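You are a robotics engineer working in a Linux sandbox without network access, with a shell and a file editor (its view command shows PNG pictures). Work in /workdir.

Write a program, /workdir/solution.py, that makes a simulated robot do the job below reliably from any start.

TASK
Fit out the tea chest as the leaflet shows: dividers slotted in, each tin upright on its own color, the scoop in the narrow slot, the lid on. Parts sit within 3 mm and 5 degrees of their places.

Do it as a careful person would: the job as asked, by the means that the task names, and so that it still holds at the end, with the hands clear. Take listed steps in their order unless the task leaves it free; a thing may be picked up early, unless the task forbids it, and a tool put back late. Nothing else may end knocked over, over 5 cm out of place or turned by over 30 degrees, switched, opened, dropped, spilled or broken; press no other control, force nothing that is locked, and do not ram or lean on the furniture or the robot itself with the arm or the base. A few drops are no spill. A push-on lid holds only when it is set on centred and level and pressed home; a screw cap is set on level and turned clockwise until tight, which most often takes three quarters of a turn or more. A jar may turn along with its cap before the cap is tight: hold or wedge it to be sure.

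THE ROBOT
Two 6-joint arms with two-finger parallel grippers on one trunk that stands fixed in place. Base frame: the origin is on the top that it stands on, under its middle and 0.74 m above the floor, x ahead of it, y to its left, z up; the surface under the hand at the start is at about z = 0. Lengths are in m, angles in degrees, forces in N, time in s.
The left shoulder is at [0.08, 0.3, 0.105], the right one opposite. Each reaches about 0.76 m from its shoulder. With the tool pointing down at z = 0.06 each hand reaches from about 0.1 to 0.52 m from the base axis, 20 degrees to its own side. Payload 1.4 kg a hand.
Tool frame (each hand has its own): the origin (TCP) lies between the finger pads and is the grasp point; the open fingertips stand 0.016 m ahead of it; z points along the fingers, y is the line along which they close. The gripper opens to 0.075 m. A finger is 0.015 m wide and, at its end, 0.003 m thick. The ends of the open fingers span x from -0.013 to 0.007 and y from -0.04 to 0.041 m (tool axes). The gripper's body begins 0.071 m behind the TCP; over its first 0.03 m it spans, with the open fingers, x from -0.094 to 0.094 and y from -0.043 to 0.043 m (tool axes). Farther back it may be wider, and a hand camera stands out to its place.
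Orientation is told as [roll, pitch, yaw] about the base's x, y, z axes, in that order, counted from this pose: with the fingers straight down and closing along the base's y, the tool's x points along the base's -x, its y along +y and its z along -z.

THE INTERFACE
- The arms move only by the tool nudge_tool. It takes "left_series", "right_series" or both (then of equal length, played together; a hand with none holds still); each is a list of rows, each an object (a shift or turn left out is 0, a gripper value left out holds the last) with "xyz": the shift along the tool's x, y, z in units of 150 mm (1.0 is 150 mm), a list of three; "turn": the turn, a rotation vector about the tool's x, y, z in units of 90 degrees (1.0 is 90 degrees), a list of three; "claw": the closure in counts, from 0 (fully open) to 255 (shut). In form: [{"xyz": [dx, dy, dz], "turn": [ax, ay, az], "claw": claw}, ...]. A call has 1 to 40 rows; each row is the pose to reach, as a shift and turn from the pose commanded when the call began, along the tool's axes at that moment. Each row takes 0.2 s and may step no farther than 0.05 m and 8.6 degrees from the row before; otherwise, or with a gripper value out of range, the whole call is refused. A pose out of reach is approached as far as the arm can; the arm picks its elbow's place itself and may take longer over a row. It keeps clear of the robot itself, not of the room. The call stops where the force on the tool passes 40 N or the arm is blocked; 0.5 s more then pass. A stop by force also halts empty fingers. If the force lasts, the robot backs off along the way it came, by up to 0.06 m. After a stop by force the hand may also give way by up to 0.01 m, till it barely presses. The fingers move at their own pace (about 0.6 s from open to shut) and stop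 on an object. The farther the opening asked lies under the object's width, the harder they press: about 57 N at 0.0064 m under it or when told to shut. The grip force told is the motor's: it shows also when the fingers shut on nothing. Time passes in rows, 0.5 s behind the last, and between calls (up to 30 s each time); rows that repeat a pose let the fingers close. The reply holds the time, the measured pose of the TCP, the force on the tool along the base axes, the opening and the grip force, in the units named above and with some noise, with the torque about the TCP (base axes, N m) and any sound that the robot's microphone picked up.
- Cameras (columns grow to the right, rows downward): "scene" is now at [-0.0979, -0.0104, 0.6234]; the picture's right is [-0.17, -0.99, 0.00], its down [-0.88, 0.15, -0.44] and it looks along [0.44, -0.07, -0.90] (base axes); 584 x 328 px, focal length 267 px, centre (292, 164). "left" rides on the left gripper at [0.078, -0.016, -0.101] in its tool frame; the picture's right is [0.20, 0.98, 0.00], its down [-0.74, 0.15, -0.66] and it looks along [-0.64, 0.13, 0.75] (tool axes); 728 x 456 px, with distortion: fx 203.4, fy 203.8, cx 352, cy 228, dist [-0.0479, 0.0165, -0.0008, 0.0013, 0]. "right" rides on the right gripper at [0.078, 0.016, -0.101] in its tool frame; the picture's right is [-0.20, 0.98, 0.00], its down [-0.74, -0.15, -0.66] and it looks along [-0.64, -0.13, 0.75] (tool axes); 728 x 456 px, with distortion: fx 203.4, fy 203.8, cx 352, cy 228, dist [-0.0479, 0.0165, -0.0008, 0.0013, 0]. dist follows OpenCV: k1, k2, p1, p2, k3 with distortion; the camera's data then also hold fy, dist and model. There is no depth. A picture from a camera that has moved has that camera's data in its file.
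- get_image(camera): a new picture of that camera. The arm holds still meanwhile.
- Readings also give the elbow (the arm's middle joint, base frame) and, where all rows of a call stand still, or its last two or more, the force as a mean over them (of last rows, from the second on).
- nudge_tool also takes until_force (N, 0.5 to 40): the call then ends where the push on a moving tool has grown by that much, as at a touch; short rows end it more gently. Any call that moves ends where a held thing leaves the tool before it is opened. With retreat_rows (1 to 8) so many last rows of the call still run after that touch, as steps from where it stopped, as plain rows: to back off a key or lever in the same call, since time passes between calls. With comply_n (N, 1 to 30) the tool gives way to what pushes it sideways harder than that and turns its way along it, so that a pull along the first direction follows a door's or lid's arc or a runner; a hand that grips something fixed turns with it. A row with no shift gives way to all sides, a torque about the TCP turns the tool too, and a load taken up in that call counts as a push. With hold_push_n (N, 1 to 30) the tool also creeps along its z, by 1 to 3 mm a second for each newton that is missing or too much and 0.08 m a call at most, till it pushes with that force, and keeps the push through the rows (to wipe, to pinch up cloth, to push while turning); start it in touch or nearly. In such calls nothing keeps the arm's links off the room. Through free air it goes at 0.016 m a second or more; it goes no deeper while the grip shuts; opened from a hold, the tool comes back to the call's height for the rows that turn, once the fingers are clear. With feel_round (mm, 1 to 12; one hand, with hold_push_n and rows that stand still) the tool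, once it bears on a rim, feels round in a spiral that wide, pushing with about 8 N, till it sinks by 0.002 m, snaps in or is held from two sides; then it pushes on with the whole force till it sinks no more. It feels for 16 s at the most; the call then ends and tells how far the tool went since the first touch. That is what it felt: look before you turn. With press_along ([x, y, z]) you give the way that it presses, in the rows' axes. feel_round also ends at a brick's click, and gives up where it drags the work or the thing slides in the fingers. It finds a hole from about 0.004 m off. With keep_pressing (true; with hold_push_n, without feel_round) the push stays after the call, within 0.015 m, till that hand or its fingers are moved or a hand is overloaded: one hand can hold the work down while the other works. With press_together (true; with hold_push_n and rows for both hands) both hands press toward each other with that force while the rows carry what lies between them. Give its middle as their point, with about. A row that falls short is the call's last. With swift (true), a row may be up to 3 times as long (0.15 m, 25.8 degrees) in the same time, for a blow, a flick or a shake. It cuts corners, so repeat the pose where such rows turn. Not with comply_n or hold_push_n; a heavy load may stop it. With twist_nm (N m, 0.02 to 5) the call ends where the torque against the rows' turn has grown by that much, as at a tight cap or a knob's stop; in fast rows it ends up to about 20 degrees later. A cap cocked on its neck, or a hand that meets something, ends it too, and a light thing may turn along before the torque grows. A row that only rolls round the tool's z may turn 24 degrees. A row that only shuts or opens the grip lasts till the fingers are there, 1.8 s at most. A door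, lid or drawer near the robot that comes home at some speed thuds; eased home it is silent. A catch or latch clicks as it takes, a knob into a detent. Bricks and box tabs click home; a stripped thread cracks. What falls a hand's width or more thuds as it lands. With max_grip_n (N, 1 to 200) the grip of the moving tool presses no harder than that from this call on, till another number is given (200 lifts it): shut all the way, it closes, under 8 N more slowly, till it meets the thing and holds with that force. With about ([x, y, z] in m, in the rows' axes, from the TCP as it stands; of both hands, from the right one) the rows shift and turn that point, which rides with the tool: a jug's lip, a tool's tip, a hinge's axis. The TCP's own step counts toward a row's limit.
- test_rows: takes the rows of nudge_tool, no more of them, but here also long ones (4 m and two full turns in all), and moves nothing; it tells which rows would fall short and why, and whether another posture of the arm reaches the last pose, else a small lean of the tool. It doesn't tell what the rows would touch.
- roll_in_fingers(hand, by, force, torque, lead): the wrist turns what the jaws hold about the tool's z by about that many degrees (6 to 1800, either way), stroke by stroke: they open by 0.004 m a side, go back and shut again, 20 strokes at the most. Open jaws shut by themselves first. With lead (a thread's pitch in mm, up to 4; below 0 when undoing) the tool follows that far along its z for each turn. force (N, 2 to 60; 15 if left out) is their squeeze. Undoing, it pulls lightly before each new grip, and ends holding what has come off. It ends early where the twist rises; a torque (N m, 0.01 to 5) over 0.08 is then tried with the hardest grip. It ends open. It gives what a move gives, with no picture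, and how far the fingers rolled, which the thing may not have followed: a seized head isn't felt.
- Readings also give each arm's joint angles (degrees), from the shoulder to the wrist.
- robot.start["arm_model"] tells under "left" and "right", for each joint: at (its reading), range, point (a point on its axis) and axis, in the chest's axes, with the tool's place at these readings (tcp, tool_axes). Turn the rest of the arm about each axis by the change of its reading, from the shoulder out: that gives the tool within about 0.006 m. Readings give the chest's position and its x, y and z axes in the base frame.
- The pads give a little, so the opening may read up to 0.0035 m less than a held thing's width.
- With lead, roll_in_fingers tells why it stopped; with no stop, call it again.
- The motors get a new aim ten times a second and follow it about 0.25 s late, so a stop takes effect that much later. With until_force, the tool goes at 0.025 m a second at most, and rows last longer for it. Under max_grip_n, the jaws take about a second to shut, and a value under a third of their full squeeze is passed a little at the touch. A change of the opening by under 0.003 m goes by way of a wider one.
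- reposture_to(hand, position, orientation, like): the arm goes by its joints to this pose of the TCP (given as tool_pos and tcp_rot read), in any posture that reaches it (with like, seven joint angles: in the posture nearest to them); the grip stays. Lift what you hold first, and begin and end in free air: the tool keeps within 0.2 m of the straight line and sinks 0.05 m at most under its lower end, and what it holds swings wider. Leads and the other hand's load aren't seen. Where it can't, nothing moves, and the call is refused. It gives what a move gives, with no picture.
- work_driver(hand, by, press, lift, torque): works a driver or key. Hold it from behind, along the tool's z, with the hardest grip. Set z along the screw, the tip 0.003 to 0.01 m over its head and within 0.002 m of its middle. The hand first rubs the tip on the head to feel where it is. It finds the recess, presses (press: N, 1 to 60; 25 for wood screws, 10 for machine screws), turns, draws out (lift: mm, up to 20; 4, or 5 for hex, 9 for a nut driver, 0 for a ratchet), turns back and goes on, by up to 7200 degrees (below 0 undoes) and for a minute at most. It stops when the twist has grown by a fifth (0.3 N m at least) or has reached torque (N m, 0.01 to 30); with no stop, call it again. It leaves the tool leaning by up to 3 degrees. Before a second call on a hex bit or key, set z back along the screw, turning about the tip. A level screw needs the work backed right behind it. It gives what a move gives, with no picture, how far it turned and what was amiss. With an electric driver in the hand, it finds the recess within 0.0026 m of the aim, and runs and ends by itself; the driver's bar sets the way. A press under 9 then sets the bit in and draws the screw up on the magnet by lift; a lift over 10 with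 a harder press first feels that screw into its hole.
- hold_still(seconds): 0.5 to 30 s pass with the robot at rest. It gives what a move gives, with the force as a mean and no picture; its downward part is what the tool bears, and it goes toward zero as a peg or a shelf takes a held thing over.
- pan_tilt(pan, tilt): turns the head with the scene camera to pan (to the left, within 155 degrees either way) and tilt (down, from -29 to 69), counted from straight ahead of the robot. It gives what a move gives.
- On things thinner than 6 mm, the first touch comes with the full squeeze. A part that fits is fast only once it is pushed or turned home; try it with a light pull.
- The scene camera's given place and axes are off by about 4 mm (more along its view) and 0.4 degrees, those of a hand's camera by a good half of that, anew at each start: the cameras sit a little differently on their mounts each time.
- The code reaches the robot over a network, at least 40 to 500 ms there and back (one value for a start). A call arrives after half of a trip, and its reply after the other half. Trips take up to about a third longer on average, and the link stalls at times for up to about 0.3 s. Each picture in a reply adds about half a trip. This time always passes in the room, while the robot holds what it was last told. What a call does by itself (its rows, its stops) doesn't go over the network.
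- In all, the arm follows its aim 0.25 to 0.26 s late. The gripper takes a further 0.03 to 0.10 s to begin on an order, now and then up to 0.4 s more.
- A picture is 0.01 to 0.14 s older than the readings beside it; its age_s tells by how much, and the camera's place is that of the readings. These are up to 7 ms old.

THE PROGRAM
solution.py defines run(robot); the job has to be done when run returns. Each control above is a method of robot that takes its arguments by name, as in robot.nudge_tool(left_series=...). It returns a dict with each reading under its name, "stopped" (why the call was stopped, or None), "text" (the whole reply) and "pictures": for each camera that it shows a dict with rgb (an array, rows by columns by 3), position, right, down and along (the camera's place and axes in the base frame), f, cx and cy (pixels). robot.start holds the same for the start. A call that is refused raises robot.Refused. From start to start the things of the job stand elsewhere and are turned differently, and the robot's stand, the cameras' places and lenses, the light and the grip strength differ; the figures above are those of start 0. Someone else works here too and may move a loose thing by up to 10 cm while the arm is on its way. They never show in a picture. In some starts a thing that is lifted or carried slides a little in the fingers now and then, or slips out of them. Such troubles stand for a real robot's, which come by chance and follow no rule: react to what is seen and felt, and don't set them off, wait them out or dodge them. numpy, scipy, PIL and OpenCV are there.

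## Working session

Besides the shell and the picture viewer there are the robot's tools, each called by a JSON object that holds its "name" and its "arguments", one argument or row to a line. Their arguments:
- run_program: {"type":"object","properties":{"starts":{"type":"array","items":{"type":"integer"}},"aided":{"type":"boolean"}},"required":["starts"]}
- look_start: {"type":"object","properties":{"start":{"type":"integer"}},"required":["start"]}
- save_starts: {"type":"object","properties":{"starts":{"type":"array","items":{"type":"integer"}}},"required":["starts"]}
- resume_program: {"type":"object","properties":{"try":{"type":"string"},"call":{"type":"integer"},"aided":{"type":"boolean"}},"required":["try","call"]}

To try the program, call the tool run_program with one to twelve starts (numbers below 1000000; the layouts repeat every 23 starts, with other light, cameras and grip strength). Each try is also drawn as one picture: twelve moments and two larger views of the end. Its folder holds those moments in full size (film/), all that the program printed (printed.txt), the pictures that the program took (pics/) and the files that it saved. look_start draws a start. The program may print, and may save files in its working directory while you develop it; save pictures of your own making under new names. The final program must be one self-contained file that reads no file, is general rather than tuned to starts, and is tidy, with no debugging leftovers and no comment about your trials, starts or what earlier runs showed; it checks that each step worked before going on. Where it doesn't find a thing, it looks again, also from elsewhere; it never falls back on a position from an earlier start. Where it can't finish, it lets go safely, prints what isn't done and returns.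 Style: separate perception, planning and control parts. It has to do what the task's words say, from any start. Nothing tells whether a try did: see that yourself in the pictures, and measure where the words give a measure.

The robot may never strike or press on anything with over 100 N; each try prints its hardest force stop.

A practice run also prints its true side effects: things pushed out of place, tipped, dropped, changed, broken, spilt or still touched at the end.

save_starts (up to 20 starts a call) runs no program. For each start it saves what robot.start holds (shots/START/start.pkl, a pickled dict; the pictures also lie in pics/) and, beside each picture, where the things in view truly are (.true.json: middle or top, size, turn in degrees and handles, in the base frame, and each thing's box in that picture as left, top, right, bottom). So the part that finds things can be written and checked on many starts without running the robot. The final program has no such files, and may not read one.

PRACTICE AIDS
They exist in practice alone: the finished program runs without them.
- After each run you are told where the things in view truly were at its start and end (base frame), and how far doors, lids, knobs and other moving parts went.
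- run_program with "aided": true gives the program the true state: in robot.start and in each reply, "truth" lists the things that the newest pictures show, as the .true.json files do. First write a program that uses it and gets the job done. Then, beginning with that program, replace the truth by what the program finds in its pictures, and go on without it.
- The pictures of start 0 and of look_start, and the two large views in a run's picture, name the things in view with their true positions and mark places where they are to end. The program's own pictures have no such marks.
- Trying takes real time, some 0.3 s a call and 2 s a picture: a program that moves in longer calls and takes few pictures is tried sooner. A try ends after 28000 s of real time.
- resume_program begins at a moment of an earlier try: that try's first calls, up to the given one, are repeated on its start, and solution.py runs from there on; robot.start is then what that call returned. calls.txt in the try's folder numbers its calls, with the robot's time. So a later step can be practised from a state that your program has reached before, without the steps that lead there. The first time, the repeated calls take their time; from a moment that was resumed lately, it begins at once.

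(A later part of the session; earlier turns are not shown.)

```bash
cd /workdir && cat src/3_planning.py src/4_control.py
```

```text
# ======================================================================================
# Planning
# ======================================================================================

Leg = namedtuple("Leg", "side grip start end")
Grasp = namedtuple("Grasp", "cost tool")


class Linkage:
    """Kinematics of the left (side 1) or right (side -1) arm.  Its joints are the swing, the
    shoulder, the elbow, and the wrist's pitch, yaw and roll; arrays hold one posture a row."""

    UPPER, FORE, CRANK, LINK = 0.264, 0.25224, 13.76 * DEG, 0.074
    TIP = np.array([0.044, 0, 0.1664])
    LOW, HIGH = np.radians([[-135, -80, 28, -88, -88, -118], [135, 110, 165, 88, 88, 118]])

    def __init__(self, side):
        self.side = side
        self.base = np.array([0.06, 0.3 * side, 0.105])
        self.parked = np.radians([128 * side, 24, 54, 72, 0, 0])

    def skeleton(self, joints):
        """The places of shoulder, elbow, wrist and the hand's root."""
        swing, shoulder, elbow, pitch = joints.T[:4, :, None]
        out = np.cos(swing) * X + np.sin(swing) * Y
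        places = [self.base + 0.02 * out]
        for length, angle in ((self.UPPER, shoulder), (self.FORE, shoulder + elbow - self.CRANK),
                              (self.LINK, shoulder + elbow + pitch)):
            places.append(places[-1] + length * (np.sin(angle) * out + np.cos(angle) * Z))
        return places

    def tools(self, joints):
        wrist = np.column_stack([joints[:, 1:4].sum(1), joints[:, 4:]])
        rotation = (Rotation.from_euler("z", joints[:, :1]) * Rotation.from_euler("YXZ", wrist)).as_matrix()
        tools = np.tile(np.eye(4), (len(joints), 1, 1))
        tools[:, :3, :3] = rotation
        tools[:, :3, 3] = self.skeleton(joints)[3] + rotation @ self.TIP
        return tools

    def postures(self, tools):
        root = tools[:, :3, 3] - tools[:, :3, :3] @ self.TIP - self.base
        swing = np.arctan2(root[:, 1], root[:, 0])
        wrist = turn(-swing[:, None] * Z) @ tools[:, :3, :3]
        slope = np.arctan2(wrist[:, 0, 2], wrist[:, 2, 2]) % (2 * np.pi)
        out = np.hypot(root[:, 0], root[:, 1]) - 0.02 - self.LINK * np.sin(slope)
        up = root[:, 2] - self.LINK * np.cos(slope)
        bend = np.arccos(np.clip((out ** 2 + up ** 2 - self.UPPER ** 2 - self.FORE ** 2)
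                                 / (2 * self.UPPER * self.FORE), -1, 1))
        shoulder = np.arctan2(out, up) - np.arctan2(self.FORE * np.sin(bend),
                                                    self.UPPER + self.FORE * np.cos(bend))
        elbow = bend + self.CRANK
        return np.column_stack([swing, shoulder, elbow, slope - shoulder - elbow,
                                -np.arcsin(np.clip(wrist[:, 1, 2], -1, 1)),
                                np.arctan2(wrist[:, 1, 0], wrist[:, 1, 1])])

    def tool(self, joints):
        return self.tools(joints[None])[0]

    def posture(self, tool):
        return self.postures(tool[None])[0]

    def leeway(self, joints):
        """How far the joints stay from the ends of their ranges."""
        return np.minimum(joints - self.LOW, self.HIGH - joints).min(-1)

    def raised(self, joints, height):
        """The posture with the tool that much higher, pitched outward if it has to be."""
        tools = np.tile(shifted(self.tool(joints), height * Z), (20, 1, 1))
        axis = np.sin(joints[0]) * X - np.cos(joints[0]) * Y
        tools[:, :3, :3] = turn(np.arange(20)[:, None] * 3 * DEG * axis) @ tools[:, :3, :3]
        options = self.postures(tools)
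        fine = self.leeway(options) > min(5 * DEG, self.leeway(joints) - DEG)
        return options[fine.argmax()] if fine.any() else joints - [0, height / 0.5, 0, 0, 0, 0]


def distance_to(obstacles, points):
    """How far points are from the nearest block (up to 0.1).  An obstacle is a pose with blocks."""
    flat = points.reshape(-1, 3)
    result = np.full(len(flat), 0.1)
    for frame, blocks in obstacles:
        local = carry(inverse(frame), flat)
        near = np.flatnonzero(((local > (blocks[:, :3] - blocks[:, 3:6]).min(0) - 0.07)
                               & (local < (blocks[:, :3] + blocks[:, 3:6]).max(0) + 0.07)).all(1))
        excess = np.abs(local[near, None] - blocks[:, :3]) - blocks[:, 3:6]
        flank = excess[..., :2] + blocks[:, 6:]
        flank = np.linalg.norm(np.maximum(flank, 0), axis=-1) + np.minimum(flank.max(-1), 0) - blocks[:, 6]
        gap = np.hypot(np.maximum(flank, 0), np.maximum(excess[..., 2], 0))
        gap += np.minimum(np.maximum(flank, excess[..., 2]), 0)
        result[near] = np.minimum(result[near], gap.min(1))
    return result.reshape(points.shape[:-1])


def spread_over(tools, points):
    """Points of the tool frame at each of several tool poses."""
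    return points @ tools[:, :3, :3].transpose(0, 2, 1) + tools[:, None, :3, 3]


def arm_balls(linkage, joints):
    """Points along the upper arm, and along the forearm and wrist."""
    shoulder, elbow, wrist, root = (place[:, None] for place in linkage.skeleton(joints))
    shares = np.linspace(0, 1, 9)[:, None]
    return shoulder + shares * (elbow - shoulder), np.hstack([elbow + shares * (wrist - elbow), root])


def clearances(linkage, joints, opening, obstacles, load=None):
    """For each posture, the free room round the fingers and round the rest of the arm.  A load
    (points in the tool frame) counts with the fingers."""
    tools = linkage.tools(joints)
    obstacles = obstacles + TRUNK
    fingers = finger_points(opening)
    fingers = spread_over(tools, fingers if load is None else np.vstack([fingers, load]))
    body = spread_over(tools, HAND_POINTS)
    upper, fore = arm_balls(linkage, joints)
    to_upper = np.linalg.norm(body[:, :, None] - upper[:, None], axis=-1).min((1, 2)) - ARM_RADIUS
    return distance_to(obstacles, fingers).min(1), np.min(
        [distance_to(obstacles, body).min(1), body[..., 2].min(1), to_upper,
         distance_to(obstacles, fore).min(1) - ARM_RADIUS], 0)


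def grasp_options(linkage, frame, turns, grips, opening, rise, obstacles):
    """For each grip, the cheapest way to hold a part at a pose and to come and go from above.
    The part looks the same after each of the turns.  A way that can't be taken costs infinity."""
    tools = np.array([frame @ upright(yaw=yaw) for yaw in turns])[:, None] @ grips
    low = tools.reshape(-1, 4, 4)
    high = low.copy()
    high[:, 2, 3] += rise
    joints = linkage.postures(np.vstack([low, high])).reshape(2, -1, 6)
    leeway = linkage.leeway(joints).min(0)
    cost = np.full(len(low), np.inf)
    fine = np.flatnonzero(leeway > 2.5 * DEG)
    if len(fine):
        fingers, body = (room.reshape(2, -1).min(0) for room in
                         clearances(linkage, joints[:, fine].reshape(-1, 6), opening, obstacles))
        cost[fine] = np.where((fingers < 0.0005) | (body < 0.003), np.inf,
                              4 * ramp(leeway[fine], 11 * DEG, 2.5 * DEG) ** 2
                              + 4 * ramp(fingers, 0.009, 0) ** 2 + 5 * ramp(body, 0.03, 0) ** 2
                              + 0.1 * joints[0, fine, 5] ** 2 + 0.5 * joints[0, fine, 4] ** 2
                              + ramp(joints[0, fine, 2], 60 * DEG, 30 * DEG))
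    cost = cost.reshape(len(turns), len(grips))
    return [Grasp(cost[best, i], tools[best, i]) for i, best in enumerate(cost.argmin(0))]


class Planner:
    """Chooses arms, grips and paths among the things of a workplace."""

    def __init__(self, workplace):
        self.workplace = workplace
        self.linkages = {side: Linkage(side) for side in (1, -1)}

    def table_options(self, side, part, frame, grips=None):
        """The ways to take a part from, or set it down at, a place outside the chest."""
        return grasp_options(self.linkages[side], frame, part.turns, part.grips if grips is None else grips,
                             part.opening, PICK_RISE, self.workplace.obstacles(part))

    def seat_options(self, side, part, grips=None):
        """The ways to set a part into its place in the chest."""
        return grasp_options(self.linkages[side], self.workplace.chest.pose @ part.seat, part.turns,
                             part.grips if grips is None else grips, part.width + RELEASE,
                             part.depth + 0.012, self.workplace.obstacles(part))

    @staticmethod
    def best_leg(part, starts, ends, end):
        cost, side, i = min((starts[side][i].cost + ends[side][i].cost + part.grip_costs[i], side, i)
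                            for side in starts for i in range(len(part.grips)))
        return cost, Leg(side, part.grips[i], starts[side][i].tool, end)

    def next_leg(self, part, free_spots):
        """The next move of a part: to the chest (its end is then None), or first to one of the
        free spots on the table, to be taken anew.  Gives None if there is no way."""
        starts = {side: self.table_options(side, part, part.pose) for side in self.linkages}
        ends = {side: self.seat_options(side, part) for side in self.linkages}
        least, leg = self.best_leg(part, starts, ends, None)
        if least > RELAY_COST:
            for spot in free_spots():
                here = {side: self.table_options(side, part, spot) for side in self.linkages}
                first, candidate = self.best_leg(part, starts, here, spot)
                cost = first + self.best_leg(part, here, ends, None)[0] + RELAY_COST
                if cost < least:
                    least, leg = cost, candidate
        return leg if np.isfinite(least) else None

    def path(self, side, start, goal, opening, load=None, skip=None):
        """Postures that lead from start to goal, no higher than it takes to stay clear."""
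        linkage, obstacles = self.linkages[side], self.workplace.obstacles(skip) + CLUTTER
        best = -np.inf, None
        for height, arch in ((0, 0), (0.025, 0), (0.05, 0), (0.05, 8), (0.08, 0), (0.08, 10),
                             (0.12, 10), (0.12, 22), (0.16, 30)):
            a, b = (linkage.raised(end, height) if height else end for end in (start, goal))
            lift = np.array([0, -arch * DEG, 0, 0, 0, 0])
            joints = paced(linkage, [start, a, 0.75 * a + 0.25 * b + lift, 0.25 * a + 0.75 * b + lift, b, goal],
                           0.012)
            room = np.minimum(*clearances(linkage, joints, opening, obstacles, load))
            places = linkage.tools(joints)[:, :3, 3]
            wanted = np.min([room[end] - 0.002 + 0.3 * np.linalg.norm(places - places[end], axis=1)
                             for end in (0, -1)], 0)
            merit = (room - np.minimum(wanted, 0.022)).min() - (linkage.leeway(joints).min() < 0)
            best = max(best, (merit, joints), key=lambda option: option[0])
            if merit >= 0:
                break
        return best[1]


def paced(linkage, postures, stride):
    """Postures along a chain of postures, a stride apart or less, that start and end gently."""
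    postures = np.asarray(postures)
    marks = np.linspace(0, len(postures) - 1, max(80, 4 * len(postures)))
    dense = np.column_stack([np.interp(marks, np.arange(len(postures)), joint) for joint in postures.T])
    travel = np.linalg.norm(np.diff(linkage.tools(dense)[:, :3, 3], axis=0), axis=1) / stride
    change = np.diff(dense, axis=0)
    turning = np.abs(np.column_stack([change[:, 0], change[:, 1:4].sum(1), change[:, 4:]])).sum(1) / (8 * DEG)
    effort = np.r_[0, np.cumsum(np.max([travel, turning, np.abs(change).max(1) / (8 * DEG)], 0) + 1e-9)]
    steps = np.r_[0, 0.5, np.ones(max(0, int(np.ceil(effort[-1] - 1)))), 0.5]
    shares = np.cumsum(steps) / steps.sum()
    return np.column_stack([np.interp(shares * effort[-1], effort, joint) for joint in dense.T])

# ======================================================================================
# Control
# ======================================================================================


class Setback(Exception):
    """A step didn't go as it should."""


class Arm:
    """Moves one arm.  Its readings are corrected by joint offsets, which the pictures of level
    things reveal; its aim runs ahead of the readings by a lag, which friction causes."""

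    FRICTION = np.radians([0.18, 0.5, 0.5, 0.5, 0.45, 0.6])
    SLACK = np.radians([0.9, 1.2, 1.0, 1.6, 1.6, 2.2])
    OPEN = 0.075

    def __init__(self, robot, side):
        self.robot, self.side, self.name = robot, side, "left" if side > 0 else "right"
        self.linkage = Linkage(side)
        self.offsets, self.lag = np.zeros(6), np.zeros(6)
        self.doubt = np.diag(np.radians([1, 1, 1, 2, 2, 2]) ** 2)
        self.heading = np.ones(6)
        self.part = self.held = None      # what it holds, and that part's pose in the tool frame
        self.note(robot.start)
        self.aim, self.aim_known = self.reading, False

    @property
    def joints(self):
        return self.reading + self.offsets

    @property
    def tool(self):
        return self.linkage.tool(self.joints)

    def note(self, reply):
        rotation = Rotation.from_euler("xyz", reply[self.name + "_tcp_rot"], degrees=True).as_matrix()
        self.reading = self.linkage.posture(pose(rotation @ TOOL_DOWN, reply[self.name + "_tool_pos"]))
        self.width = reply[self.name + "_width"]

    def learn_level(self, frame, errors):
        """Refines the offsets from the pose at which a thing that stands on the table was seen.
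        The errors are those of its height and its lean.  Gives the corrected pose."""
        in_tool = inverse(self.tool) @ frame

        def misfit(joints):
            seen = self.linkage.tool(joints) @ in_tool
            return np.r_[seen[2, 3], seen[:2, 2]]

        now = misfit(self.joints)
        slopes = np.array([misfit(self.joints + 1e-4 * unit) - now for unit in np.eye(6)]).T / 1e-4
        self.doubt += np.diag(np.radians([0, 0.1, 0.1, 0.2, 0.2, 0.1]) ** 2)
        noise = np.diag(np.square([errors[0], errors[1], errors[1]]))
        gain = self.doubt @ slopes.T @ np.linalg.inv(slopes @ self.doubt @ slopes.T + noise)
        self.offsets = self.offsets - gain @ now
        self.doubt -= gain @ slopes @ self.doubt
        return self.tool @ in_tool

    def regain_aim(self):
        """Gives the arm an aim in absolute terms, from which its later steps count."""
        joints = self.linkage.raised(self.reading, 0.01)
        tool = self.linkage.tool(joints)
        angles = Rotation.from_matrix(tool[:3, :3] @ TOOL_DOWN).as_euler("xyz", degrees=True)
        try:
            self.note(self.robot.reposture_to(hand=self.name, position=tool[:3, 3].tolist(),
                                              orientation=angles.tolist()))
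            self.aim = joints
        except self.robot.Refused:
            self.aim = self.reading
        self.aim_known = True

    def send(self, aims, opening=None, **options):
        """Runs through aims for the joints, one a row."""
        for first in range(0, len(aims), 40):
            chunk = np.asarray(aims[first:first + 40])
            steps = inverse(self.linkage.tool(self.aim)) @ self.linkage.tools(chunk)
            rows = [{"xyz": (step[:3, 3] / 0.15).tolist(), "turn": (turn_of(step) / (90 * DEG)).tolist()}
                    for step in steps]
            if opening is not None:
                rows[0]["claw"] = int(np.clip(round(255 * (1 - opening / self.OPEN)), 0, 255))
            reply = self.robot.nudge_tool(**{self.name + "_series": rows}, **options)
            self.note(reply)
            self.aim = chunk[-1]
            if reply["stopped"] or "out of reach" in reply["text"]:
                self.aim, self.aim_known = self.reading, False
                raise Setback(f"the {self.name} arm was stopped: {reply['stopped'] or 'out of reach'}")
        if self.part is not None and self.width < self.part.width - 0.004:
            raise Setback(f"the {self.part.name} slipped out")

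    def aim_for(self, joints):
        return joints - self.offsets + self.lag

    def set_fingers(self, opening):
        self.send([self.aim] * 2, opening)

    def follow(self, path, opening=None):
        """Goes along postures in free air, and closes in on the last."""
        goal = self.linkage.tool(path[-1])
        self.heading = np.sign(path[-1] - self.linkage.raised(path[-1], 0.012))
        self.heading[[0, 4, 5]] = 1, 1, 1
        self.lag = self.heading * self.FRICTION
        self.close_in(goal, [self.aim_for(joints) for joints in path[1:-1]], opening)

    def close_in(self, goal, lead=(), opening=None):
        """Comes down to a pose with each joint from the same side as before, so that friction
        and play leave the same error each time, and that error is allowed for."""
        joints = self.linkage.posture(goal)
        aim = self.aim_for(joints)
        rise = np.abs(self.linkage.raised(joints, 0.008) - joints)
        back = -self.heading * np.maximum(rise, self.SLACK)
        rows = paced(self.linkage, [self.aim, *[row + back for row in lead], aim + back],
                     0.03 if self.part else 0.042)[1:]
        self.send([*rows, *[aim + share * back for share in (1, 0.5, 0.2, 0, 0, 0)]], opening)
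        self.lag = self.aim - self.reading

    def glide(self, goal, stride=0.008, opening=None):
        """Goes straight to a pose; joints that turn back are helped over their friction."""
        start = self.linkage.tool(self.aim + self.offsets - self.lag)
        joints = self.linkage.postures(np.array([blend(start, goal, share) for share in np.linspace(0, 1, 9)]))
        joints = paced(self.linkage, joints, stride)
        aims = []
        for before, after in zip(joints, joints[1:]):
            turning = (after - before) * self.heading < -0.04 * DEG
            self.heading = np.where(turning, -self.heading, self.heading)
            self.lag = self.lag + 2 * turning * self.heading * self.FRICTION
            aims.append(self.aim_for(after))
        self.send(aims + aims[-1:], opening)
```

```bash
cd /workdir && cat dev/lib.py dev/harness.py dev/t7.py solution.py
```

```text
"""dev: load the src parts as one module namespace"""
import glob, sys, types, pickle, json
sys.path.insert(0,'/workdir/dev')
def source(): return '\n'.join(open(f).read() for f in sorted(glob.glob('/workdir/src/*.py')))
_ns={}
for _f in sorted(glob.glob('/workdir/src/*.py')): exec(compile(open(_f).read(),_f,'exec'),globals())
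from harness import load
np.set_printoptions(precision=3,suppress=True,linewidth=200)
def read_pose(r,h): return pose(Rotation.from_euler('xyz',r[h+'_tcp_rot'],degrees=True).as_matrix()@TOOL_DOWN,r[h+'_tool_pos'])
def true_pose(t): return upright(t['centre'][0],t['centre'][1],t['foot_top_z'][0],t['yaw']*DEG)
def run_views(d):
    L=load(d); fs=[f for f in sorted(glob.glob(d+'/pics/*.png'),key=lambda f:int(f.split('/')[-1].split('_')[0])) if not f.split('/')[-1].startswith('000_')]
    out=[]; last=None; i=0
    for n,name,kw,r in L:
        if name=='note': continue
        if 'left_tool_pos' in r: last=r
        if name=='get_image':
            c=kw['camera']; p=dict(r['pictures'][c]); p['rgb']=cv2.imread(fs[i])[:,:,::-1].copy(); v=View(p); v.name=fs[i].split('/')[-1][:-4]; v.cam=c; v.state=last; v.truth=r.get('truth'); v.pic=p; v.n=n
            if c!='scene': v.tool=read_pose(last,c); v.block_hand(v.tool,last[c+'_width'])
            out.append(v); i+=1
    return out
def overlay(v,items,scale=2,crop=None,blocked=None,gamma=1.0):
    im=(255*(v.pic['rgb'][:,:,::-1]/255.)**gamma).astype(np.uint8); im=cv2.resize(im,None,fx=scale,fy=scale,interpolation=cv2.INTER_CUBIC)
    b=v.blocked if blocked is None else blocked
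    cs,_=cv2.findContours(cv2.resize(b,im.shape[1::-1],interpolation=cv2.INTER_NEAREST),cv2.RETR_LIST,cv2.CHAIN_APPROX_SIMPLE); cv2.drawContours(im,cs,-1,(255,128,0),1)
    allp=[]
    for shape,T in items:
        e=shape.edges[~hidden_by(shape.solids,shape.edges[:,:3],carry(inverse(T),v.pose[:3,3]))]; e=np.vstack([e,lump_outlines(v,shape,T)]); e=e[v.shows(carry(T,e[:,:3]),b)]
        if not len(e): continue
        f,n,c=match_edges(v,e,T,1.5); u=v.pixels(carry(T,e[:,:3])); r=((u-f)*n).sum(1); allp.append(u)
        for p,x,k in zip(u,r,c):
            x0,y0=((p+0.5)*scale-0.5).round().astype(int); cv2.circle(im,(int(x0),int(y0)),1,(0,255,0) if abs(x)<0.7 and k>0.03 else (0,0,255),-1)
    if crop and allp:
        u=np.vstack(allp); c=(u.min(0)+u.max(0))/2; x0=int(np.clip(c[0]-crop[0]/2,0,v.size[0]-crop[0])*scale); y0=int(np.clip(c[1]-crop[1]/2,0,v.size[1]-crop[1])*scale); im=im[y0:y0+int(crop[1]*scale),x0:x0+int(crop[0]*scale)]
    elif crop: im=im[:int(crop[1]*scale),:int(crop[0]*scale)]
    im=im[::-1,::-1].copy() if v.cam!='scene' else im.copy()
    cv2.putText(im,v.name,(4,14),0,0.5,(0,255,255)); return im
def tile(ims,cols,out):
    ims=list(ims)
    while len(ims)%cols: ims.append(np.zeros_like(ims[0]))
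    cv2.imwrite(out,np.vstack([np.hstack(ims[i:i+cols]) for i in range(0,len(ims),cols)]))
def shot(i,c):
    s=pickle.load(open(f'/workdir/shots/{i}/start.pkl','rb')); v=View(s['pictures'][c]); v.pic=s['pictures'][c]; v.cam=c; v.name=f'{i}{c}'; v.state=s
    v.truth=json.load(open(f'/workdir/shots/{i}/pics/000_{c}.true.json'))['things']
    if c!='scene': v.tool=read_pose(s,c)
    return v
def multi(v,shape,guess,spread,n=12,seed=0,**kw):
    rng=np.random.default_rng(seed); best=None
    for k in range(n):
        f=fit_shape(v,shape,guess,spread,start=rng.normal(size=6)*np.array(spread)*0.6*(k>0),**kw)
        if best is None or f.points>best.points: best=f
    return best
def all_things(i):
    out=[]
    for c in ('scene','left','right'):
        for t in json.load(open(f'/workdir/shots/{i}/pics/000_{c}.true.json'))['things']:
            if not any(u['name']==t['name'] and u['centre']==t['centre'] for u in out): out.append(t)
    return out
def fill_truth(w,things):
    names={'tea chest':w.chest,'tea scoop':w.scoop,'tea chest lid':w.lid}
    for t in w.tins: names[t.name.replace(' tin',' tea tin')]=t
    for t in things:
        if t['name'] in names: names[t['name']].move_to(true_pose(t))
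        if t['name']=='long divider': w.rest.move_to(true_pose(t)@inverse(upright(0,REST_PITCH,REST_TOP)))
        if t['name']=='leaflet' and abs(t['centre'][1])<0.4 and not w.leaflets:
            l=leaflet(); l.pose=upright(t['centre'][0]-0.0965,t['centre'][1]); w.leaflets.append(l)
import pickle, time, numpy as np
class Spy:
    """Wraps the robot and records every call."""
    def __init__(s,robot):
        s._r=robot; s.start=robot.start; s.Refused=robot.Refused
        s._f=open('log.pkl','wb'); s._n=0; s._dump('start',{},robot.start)
    def _dump(s,name,kw,r):
        r=dict(r); r['pictures']={c:{k:v for k,v in p.items() if k!='rgb'} for c,p in r.get('pictures',{}).items()}
        pickle.dump((s._n,name,kw,r),s._f); s._f.flush()
    def note(s,tag,data):
        pickle.dump((s._n,'note',tag,data),s._f); s._f.flush()
    def __getattr__(s,name):
        f=getattr(s._r,name)
        def g(**kw):
            s._n+=1
            r=f(**kw); s._dump(name,kw,r); return r
        return g
def load(d):
    out=[]
    with open(d+'/log.pkl','rb') as f:
        while True:
            try: out.append(pickle.load(f))
            except EOFError: return out
from lib import *
import time
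s=shot(8,'scene').state
for h,side in(('left',1),('right',-1)):
    k=Linkage(side); T=read_pose(s,h); q=k.posture(T); print(np.degrees(q),s[h+'_joint angles'],gap_between(k.tool(q),T),k.skeleton(q[None])[1],s[h+'_elbow'])
for i in (map(int,sys.argv[1:]) if len(sys.argv)>1 else range(23)):
    w=Workplace(); th=all_things(i); fill_truth(w,th)
    if not w.leaflets:
        y=[t['centre'][1] for t in th if t['name']=='small tier']; l=leaflet(); l.pose=upright(.52,(y[0]-.51) if y else .1); w.leaflets.append(l)
    other=[(true_pose(t),np.array([post(t['size'][0]/2,0,.04)])) for t in th if 'tier' in t['name']]
    p=Planner(w); line_=[]; t0=time.time()
    for part in w.parts:
        def spots():
            out=[]
            if part in w.dividers: return out
            pts=part.outline(); ob=w.obstacles(part)+TRUNK+other
            for x,y,_ in grid(np.arange(.12,.47,.05),np.arange(-.3,.31,.05),[0]):
                for yaw in ([0] if part in w.tins else np.radians(range(0,360 if part is w.scoop else 180,45))):
                    T=upright(x,y,0,yaw)
                    if distance_to(ob,carry(T,pts)).min()>.015: out.append(T)
            return out[::max(1,len(out)//40)]
        txt=part.name[:3]+':'
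        for _ in range(3):
            leg=p.next_leg(part,spots)
            if leg is None: txt+='NONE!!!'; break
            c0=p.table_options(leg.side,part,part.pose,leg.grip[None])[0].cost
            c1=(p.seat_options(leg.side,part,leg.grip[None]) if leg.end is None else p.table_options(leg.side,part,leg.end,leg.grip[None]))[0].cost
            k=[np.allclose(g,leg.grip) for g in part.grips].index(True); tilt=np.degrees(np.arcsin(-leg.grip[2,0]))
            txt+=f"{'L' if leg.side>0 else 'R'}{tilt:.0f}({c0:.1f},{c1:.1f})"
            if leg.end is None: break
            part.pose=leg.end
        w.rest.contents.pop(part,None); w.chest.contents[part]=part.seat; w.chest.move_to(w.chest.pose); line_.append(txt)
    print(i,f'{time.time()-t0:.0f}s',' '.join(line_),flush=True)
import sys; sys.path.insert(0,'/workdir/dev')
from lib import *
from harness import Spy
def run(robot):
    robot=Spy(robot); w=Workplace(); pl=Planner(w)
    arms=[Arm(robot,s) for s in (1,-1)]
    for a in arms:
        a.regain_aim()
        path=paced(a.linkage,[a.joints,a.linkage.raised(a.joints,0.09),a.linkage.parked],0.012)
        a.follow(path)
    for pan,tilt in ((0,57),(25,57),(-25,57)):
        robot.pan_tilt(pan=pan,tilt=tilt); robot.get_image(camera='scene')
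```

```bash
cd /workdir && ls runs/009_start23 runs/009_start23/pics runs/006_start8/pics | head -100; python - <<'E'
import cv2,glob,numpy as np
ims=[]
for d in ['009_start23','009_start24','009_start31']:
    fs=sorted(glob.glob(f'runs/{d}/pics/*scene.png'))[1:]
    ims.append(np.hstack([cv2.imread(f) for f in (fs[1],fs[0],fs[2])]))
cv2.imwrite('view/a.png',np.vstack(ims))
E
```

```text
runs/006_start8/pics:
000_left.json
000_left.png
000_right.json
000_right.png
000_scene.json
000_scene.png
019_right.json
019_right.png
022_right.json
022_right.png
024_right.json
024_right.png
026_right.json
026_right.png
028_right.json
028_right.png
031_right.json
031_right.png
033_right.json
033_right.png
036_right.json
036_right.png
038_right.json
038_right.png
040_right.json
040_right.png
043_right.json
043_right.png
045_right.json
045_right.png
048_right.json
048_right.png
050_right.json
050_right.png
053_right.json
053_right.png
055_right.json
055_right.png
058_right.json
058_right.png
060_right.json
060_right.png
062_right.json
062_right.png
065_right.json
065_right.png
067_right.json
067_right.png
069_right.json
069_right.png
072_right.json
072_right.png
074_right.json
074_right.png
077_right.json
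077_right.png
079_right.json
079_right.png
081_right.json
081_right.png
084_right.json
084_right.png
086_right.json
086_right.png
089_right.json
089_right.png
091_right.json
091_right.png
094_right.json
094_right.png
096_right.json
096_right.png
098_right.json
098_right.png
101_right.json
101_right.png

runs/009_start23:
calls.txt
film
film.png
log.pkl
pics
printed.txt
solution.py

runs/009_start23/pics:
000_left.json
000_left.png
000_right.json
000_right.png
000_scene.json
000_scene.png
008_scene.json
008_scene.png
010_scene.json
010_scene.png
012_scene.json
012_scene.png
```

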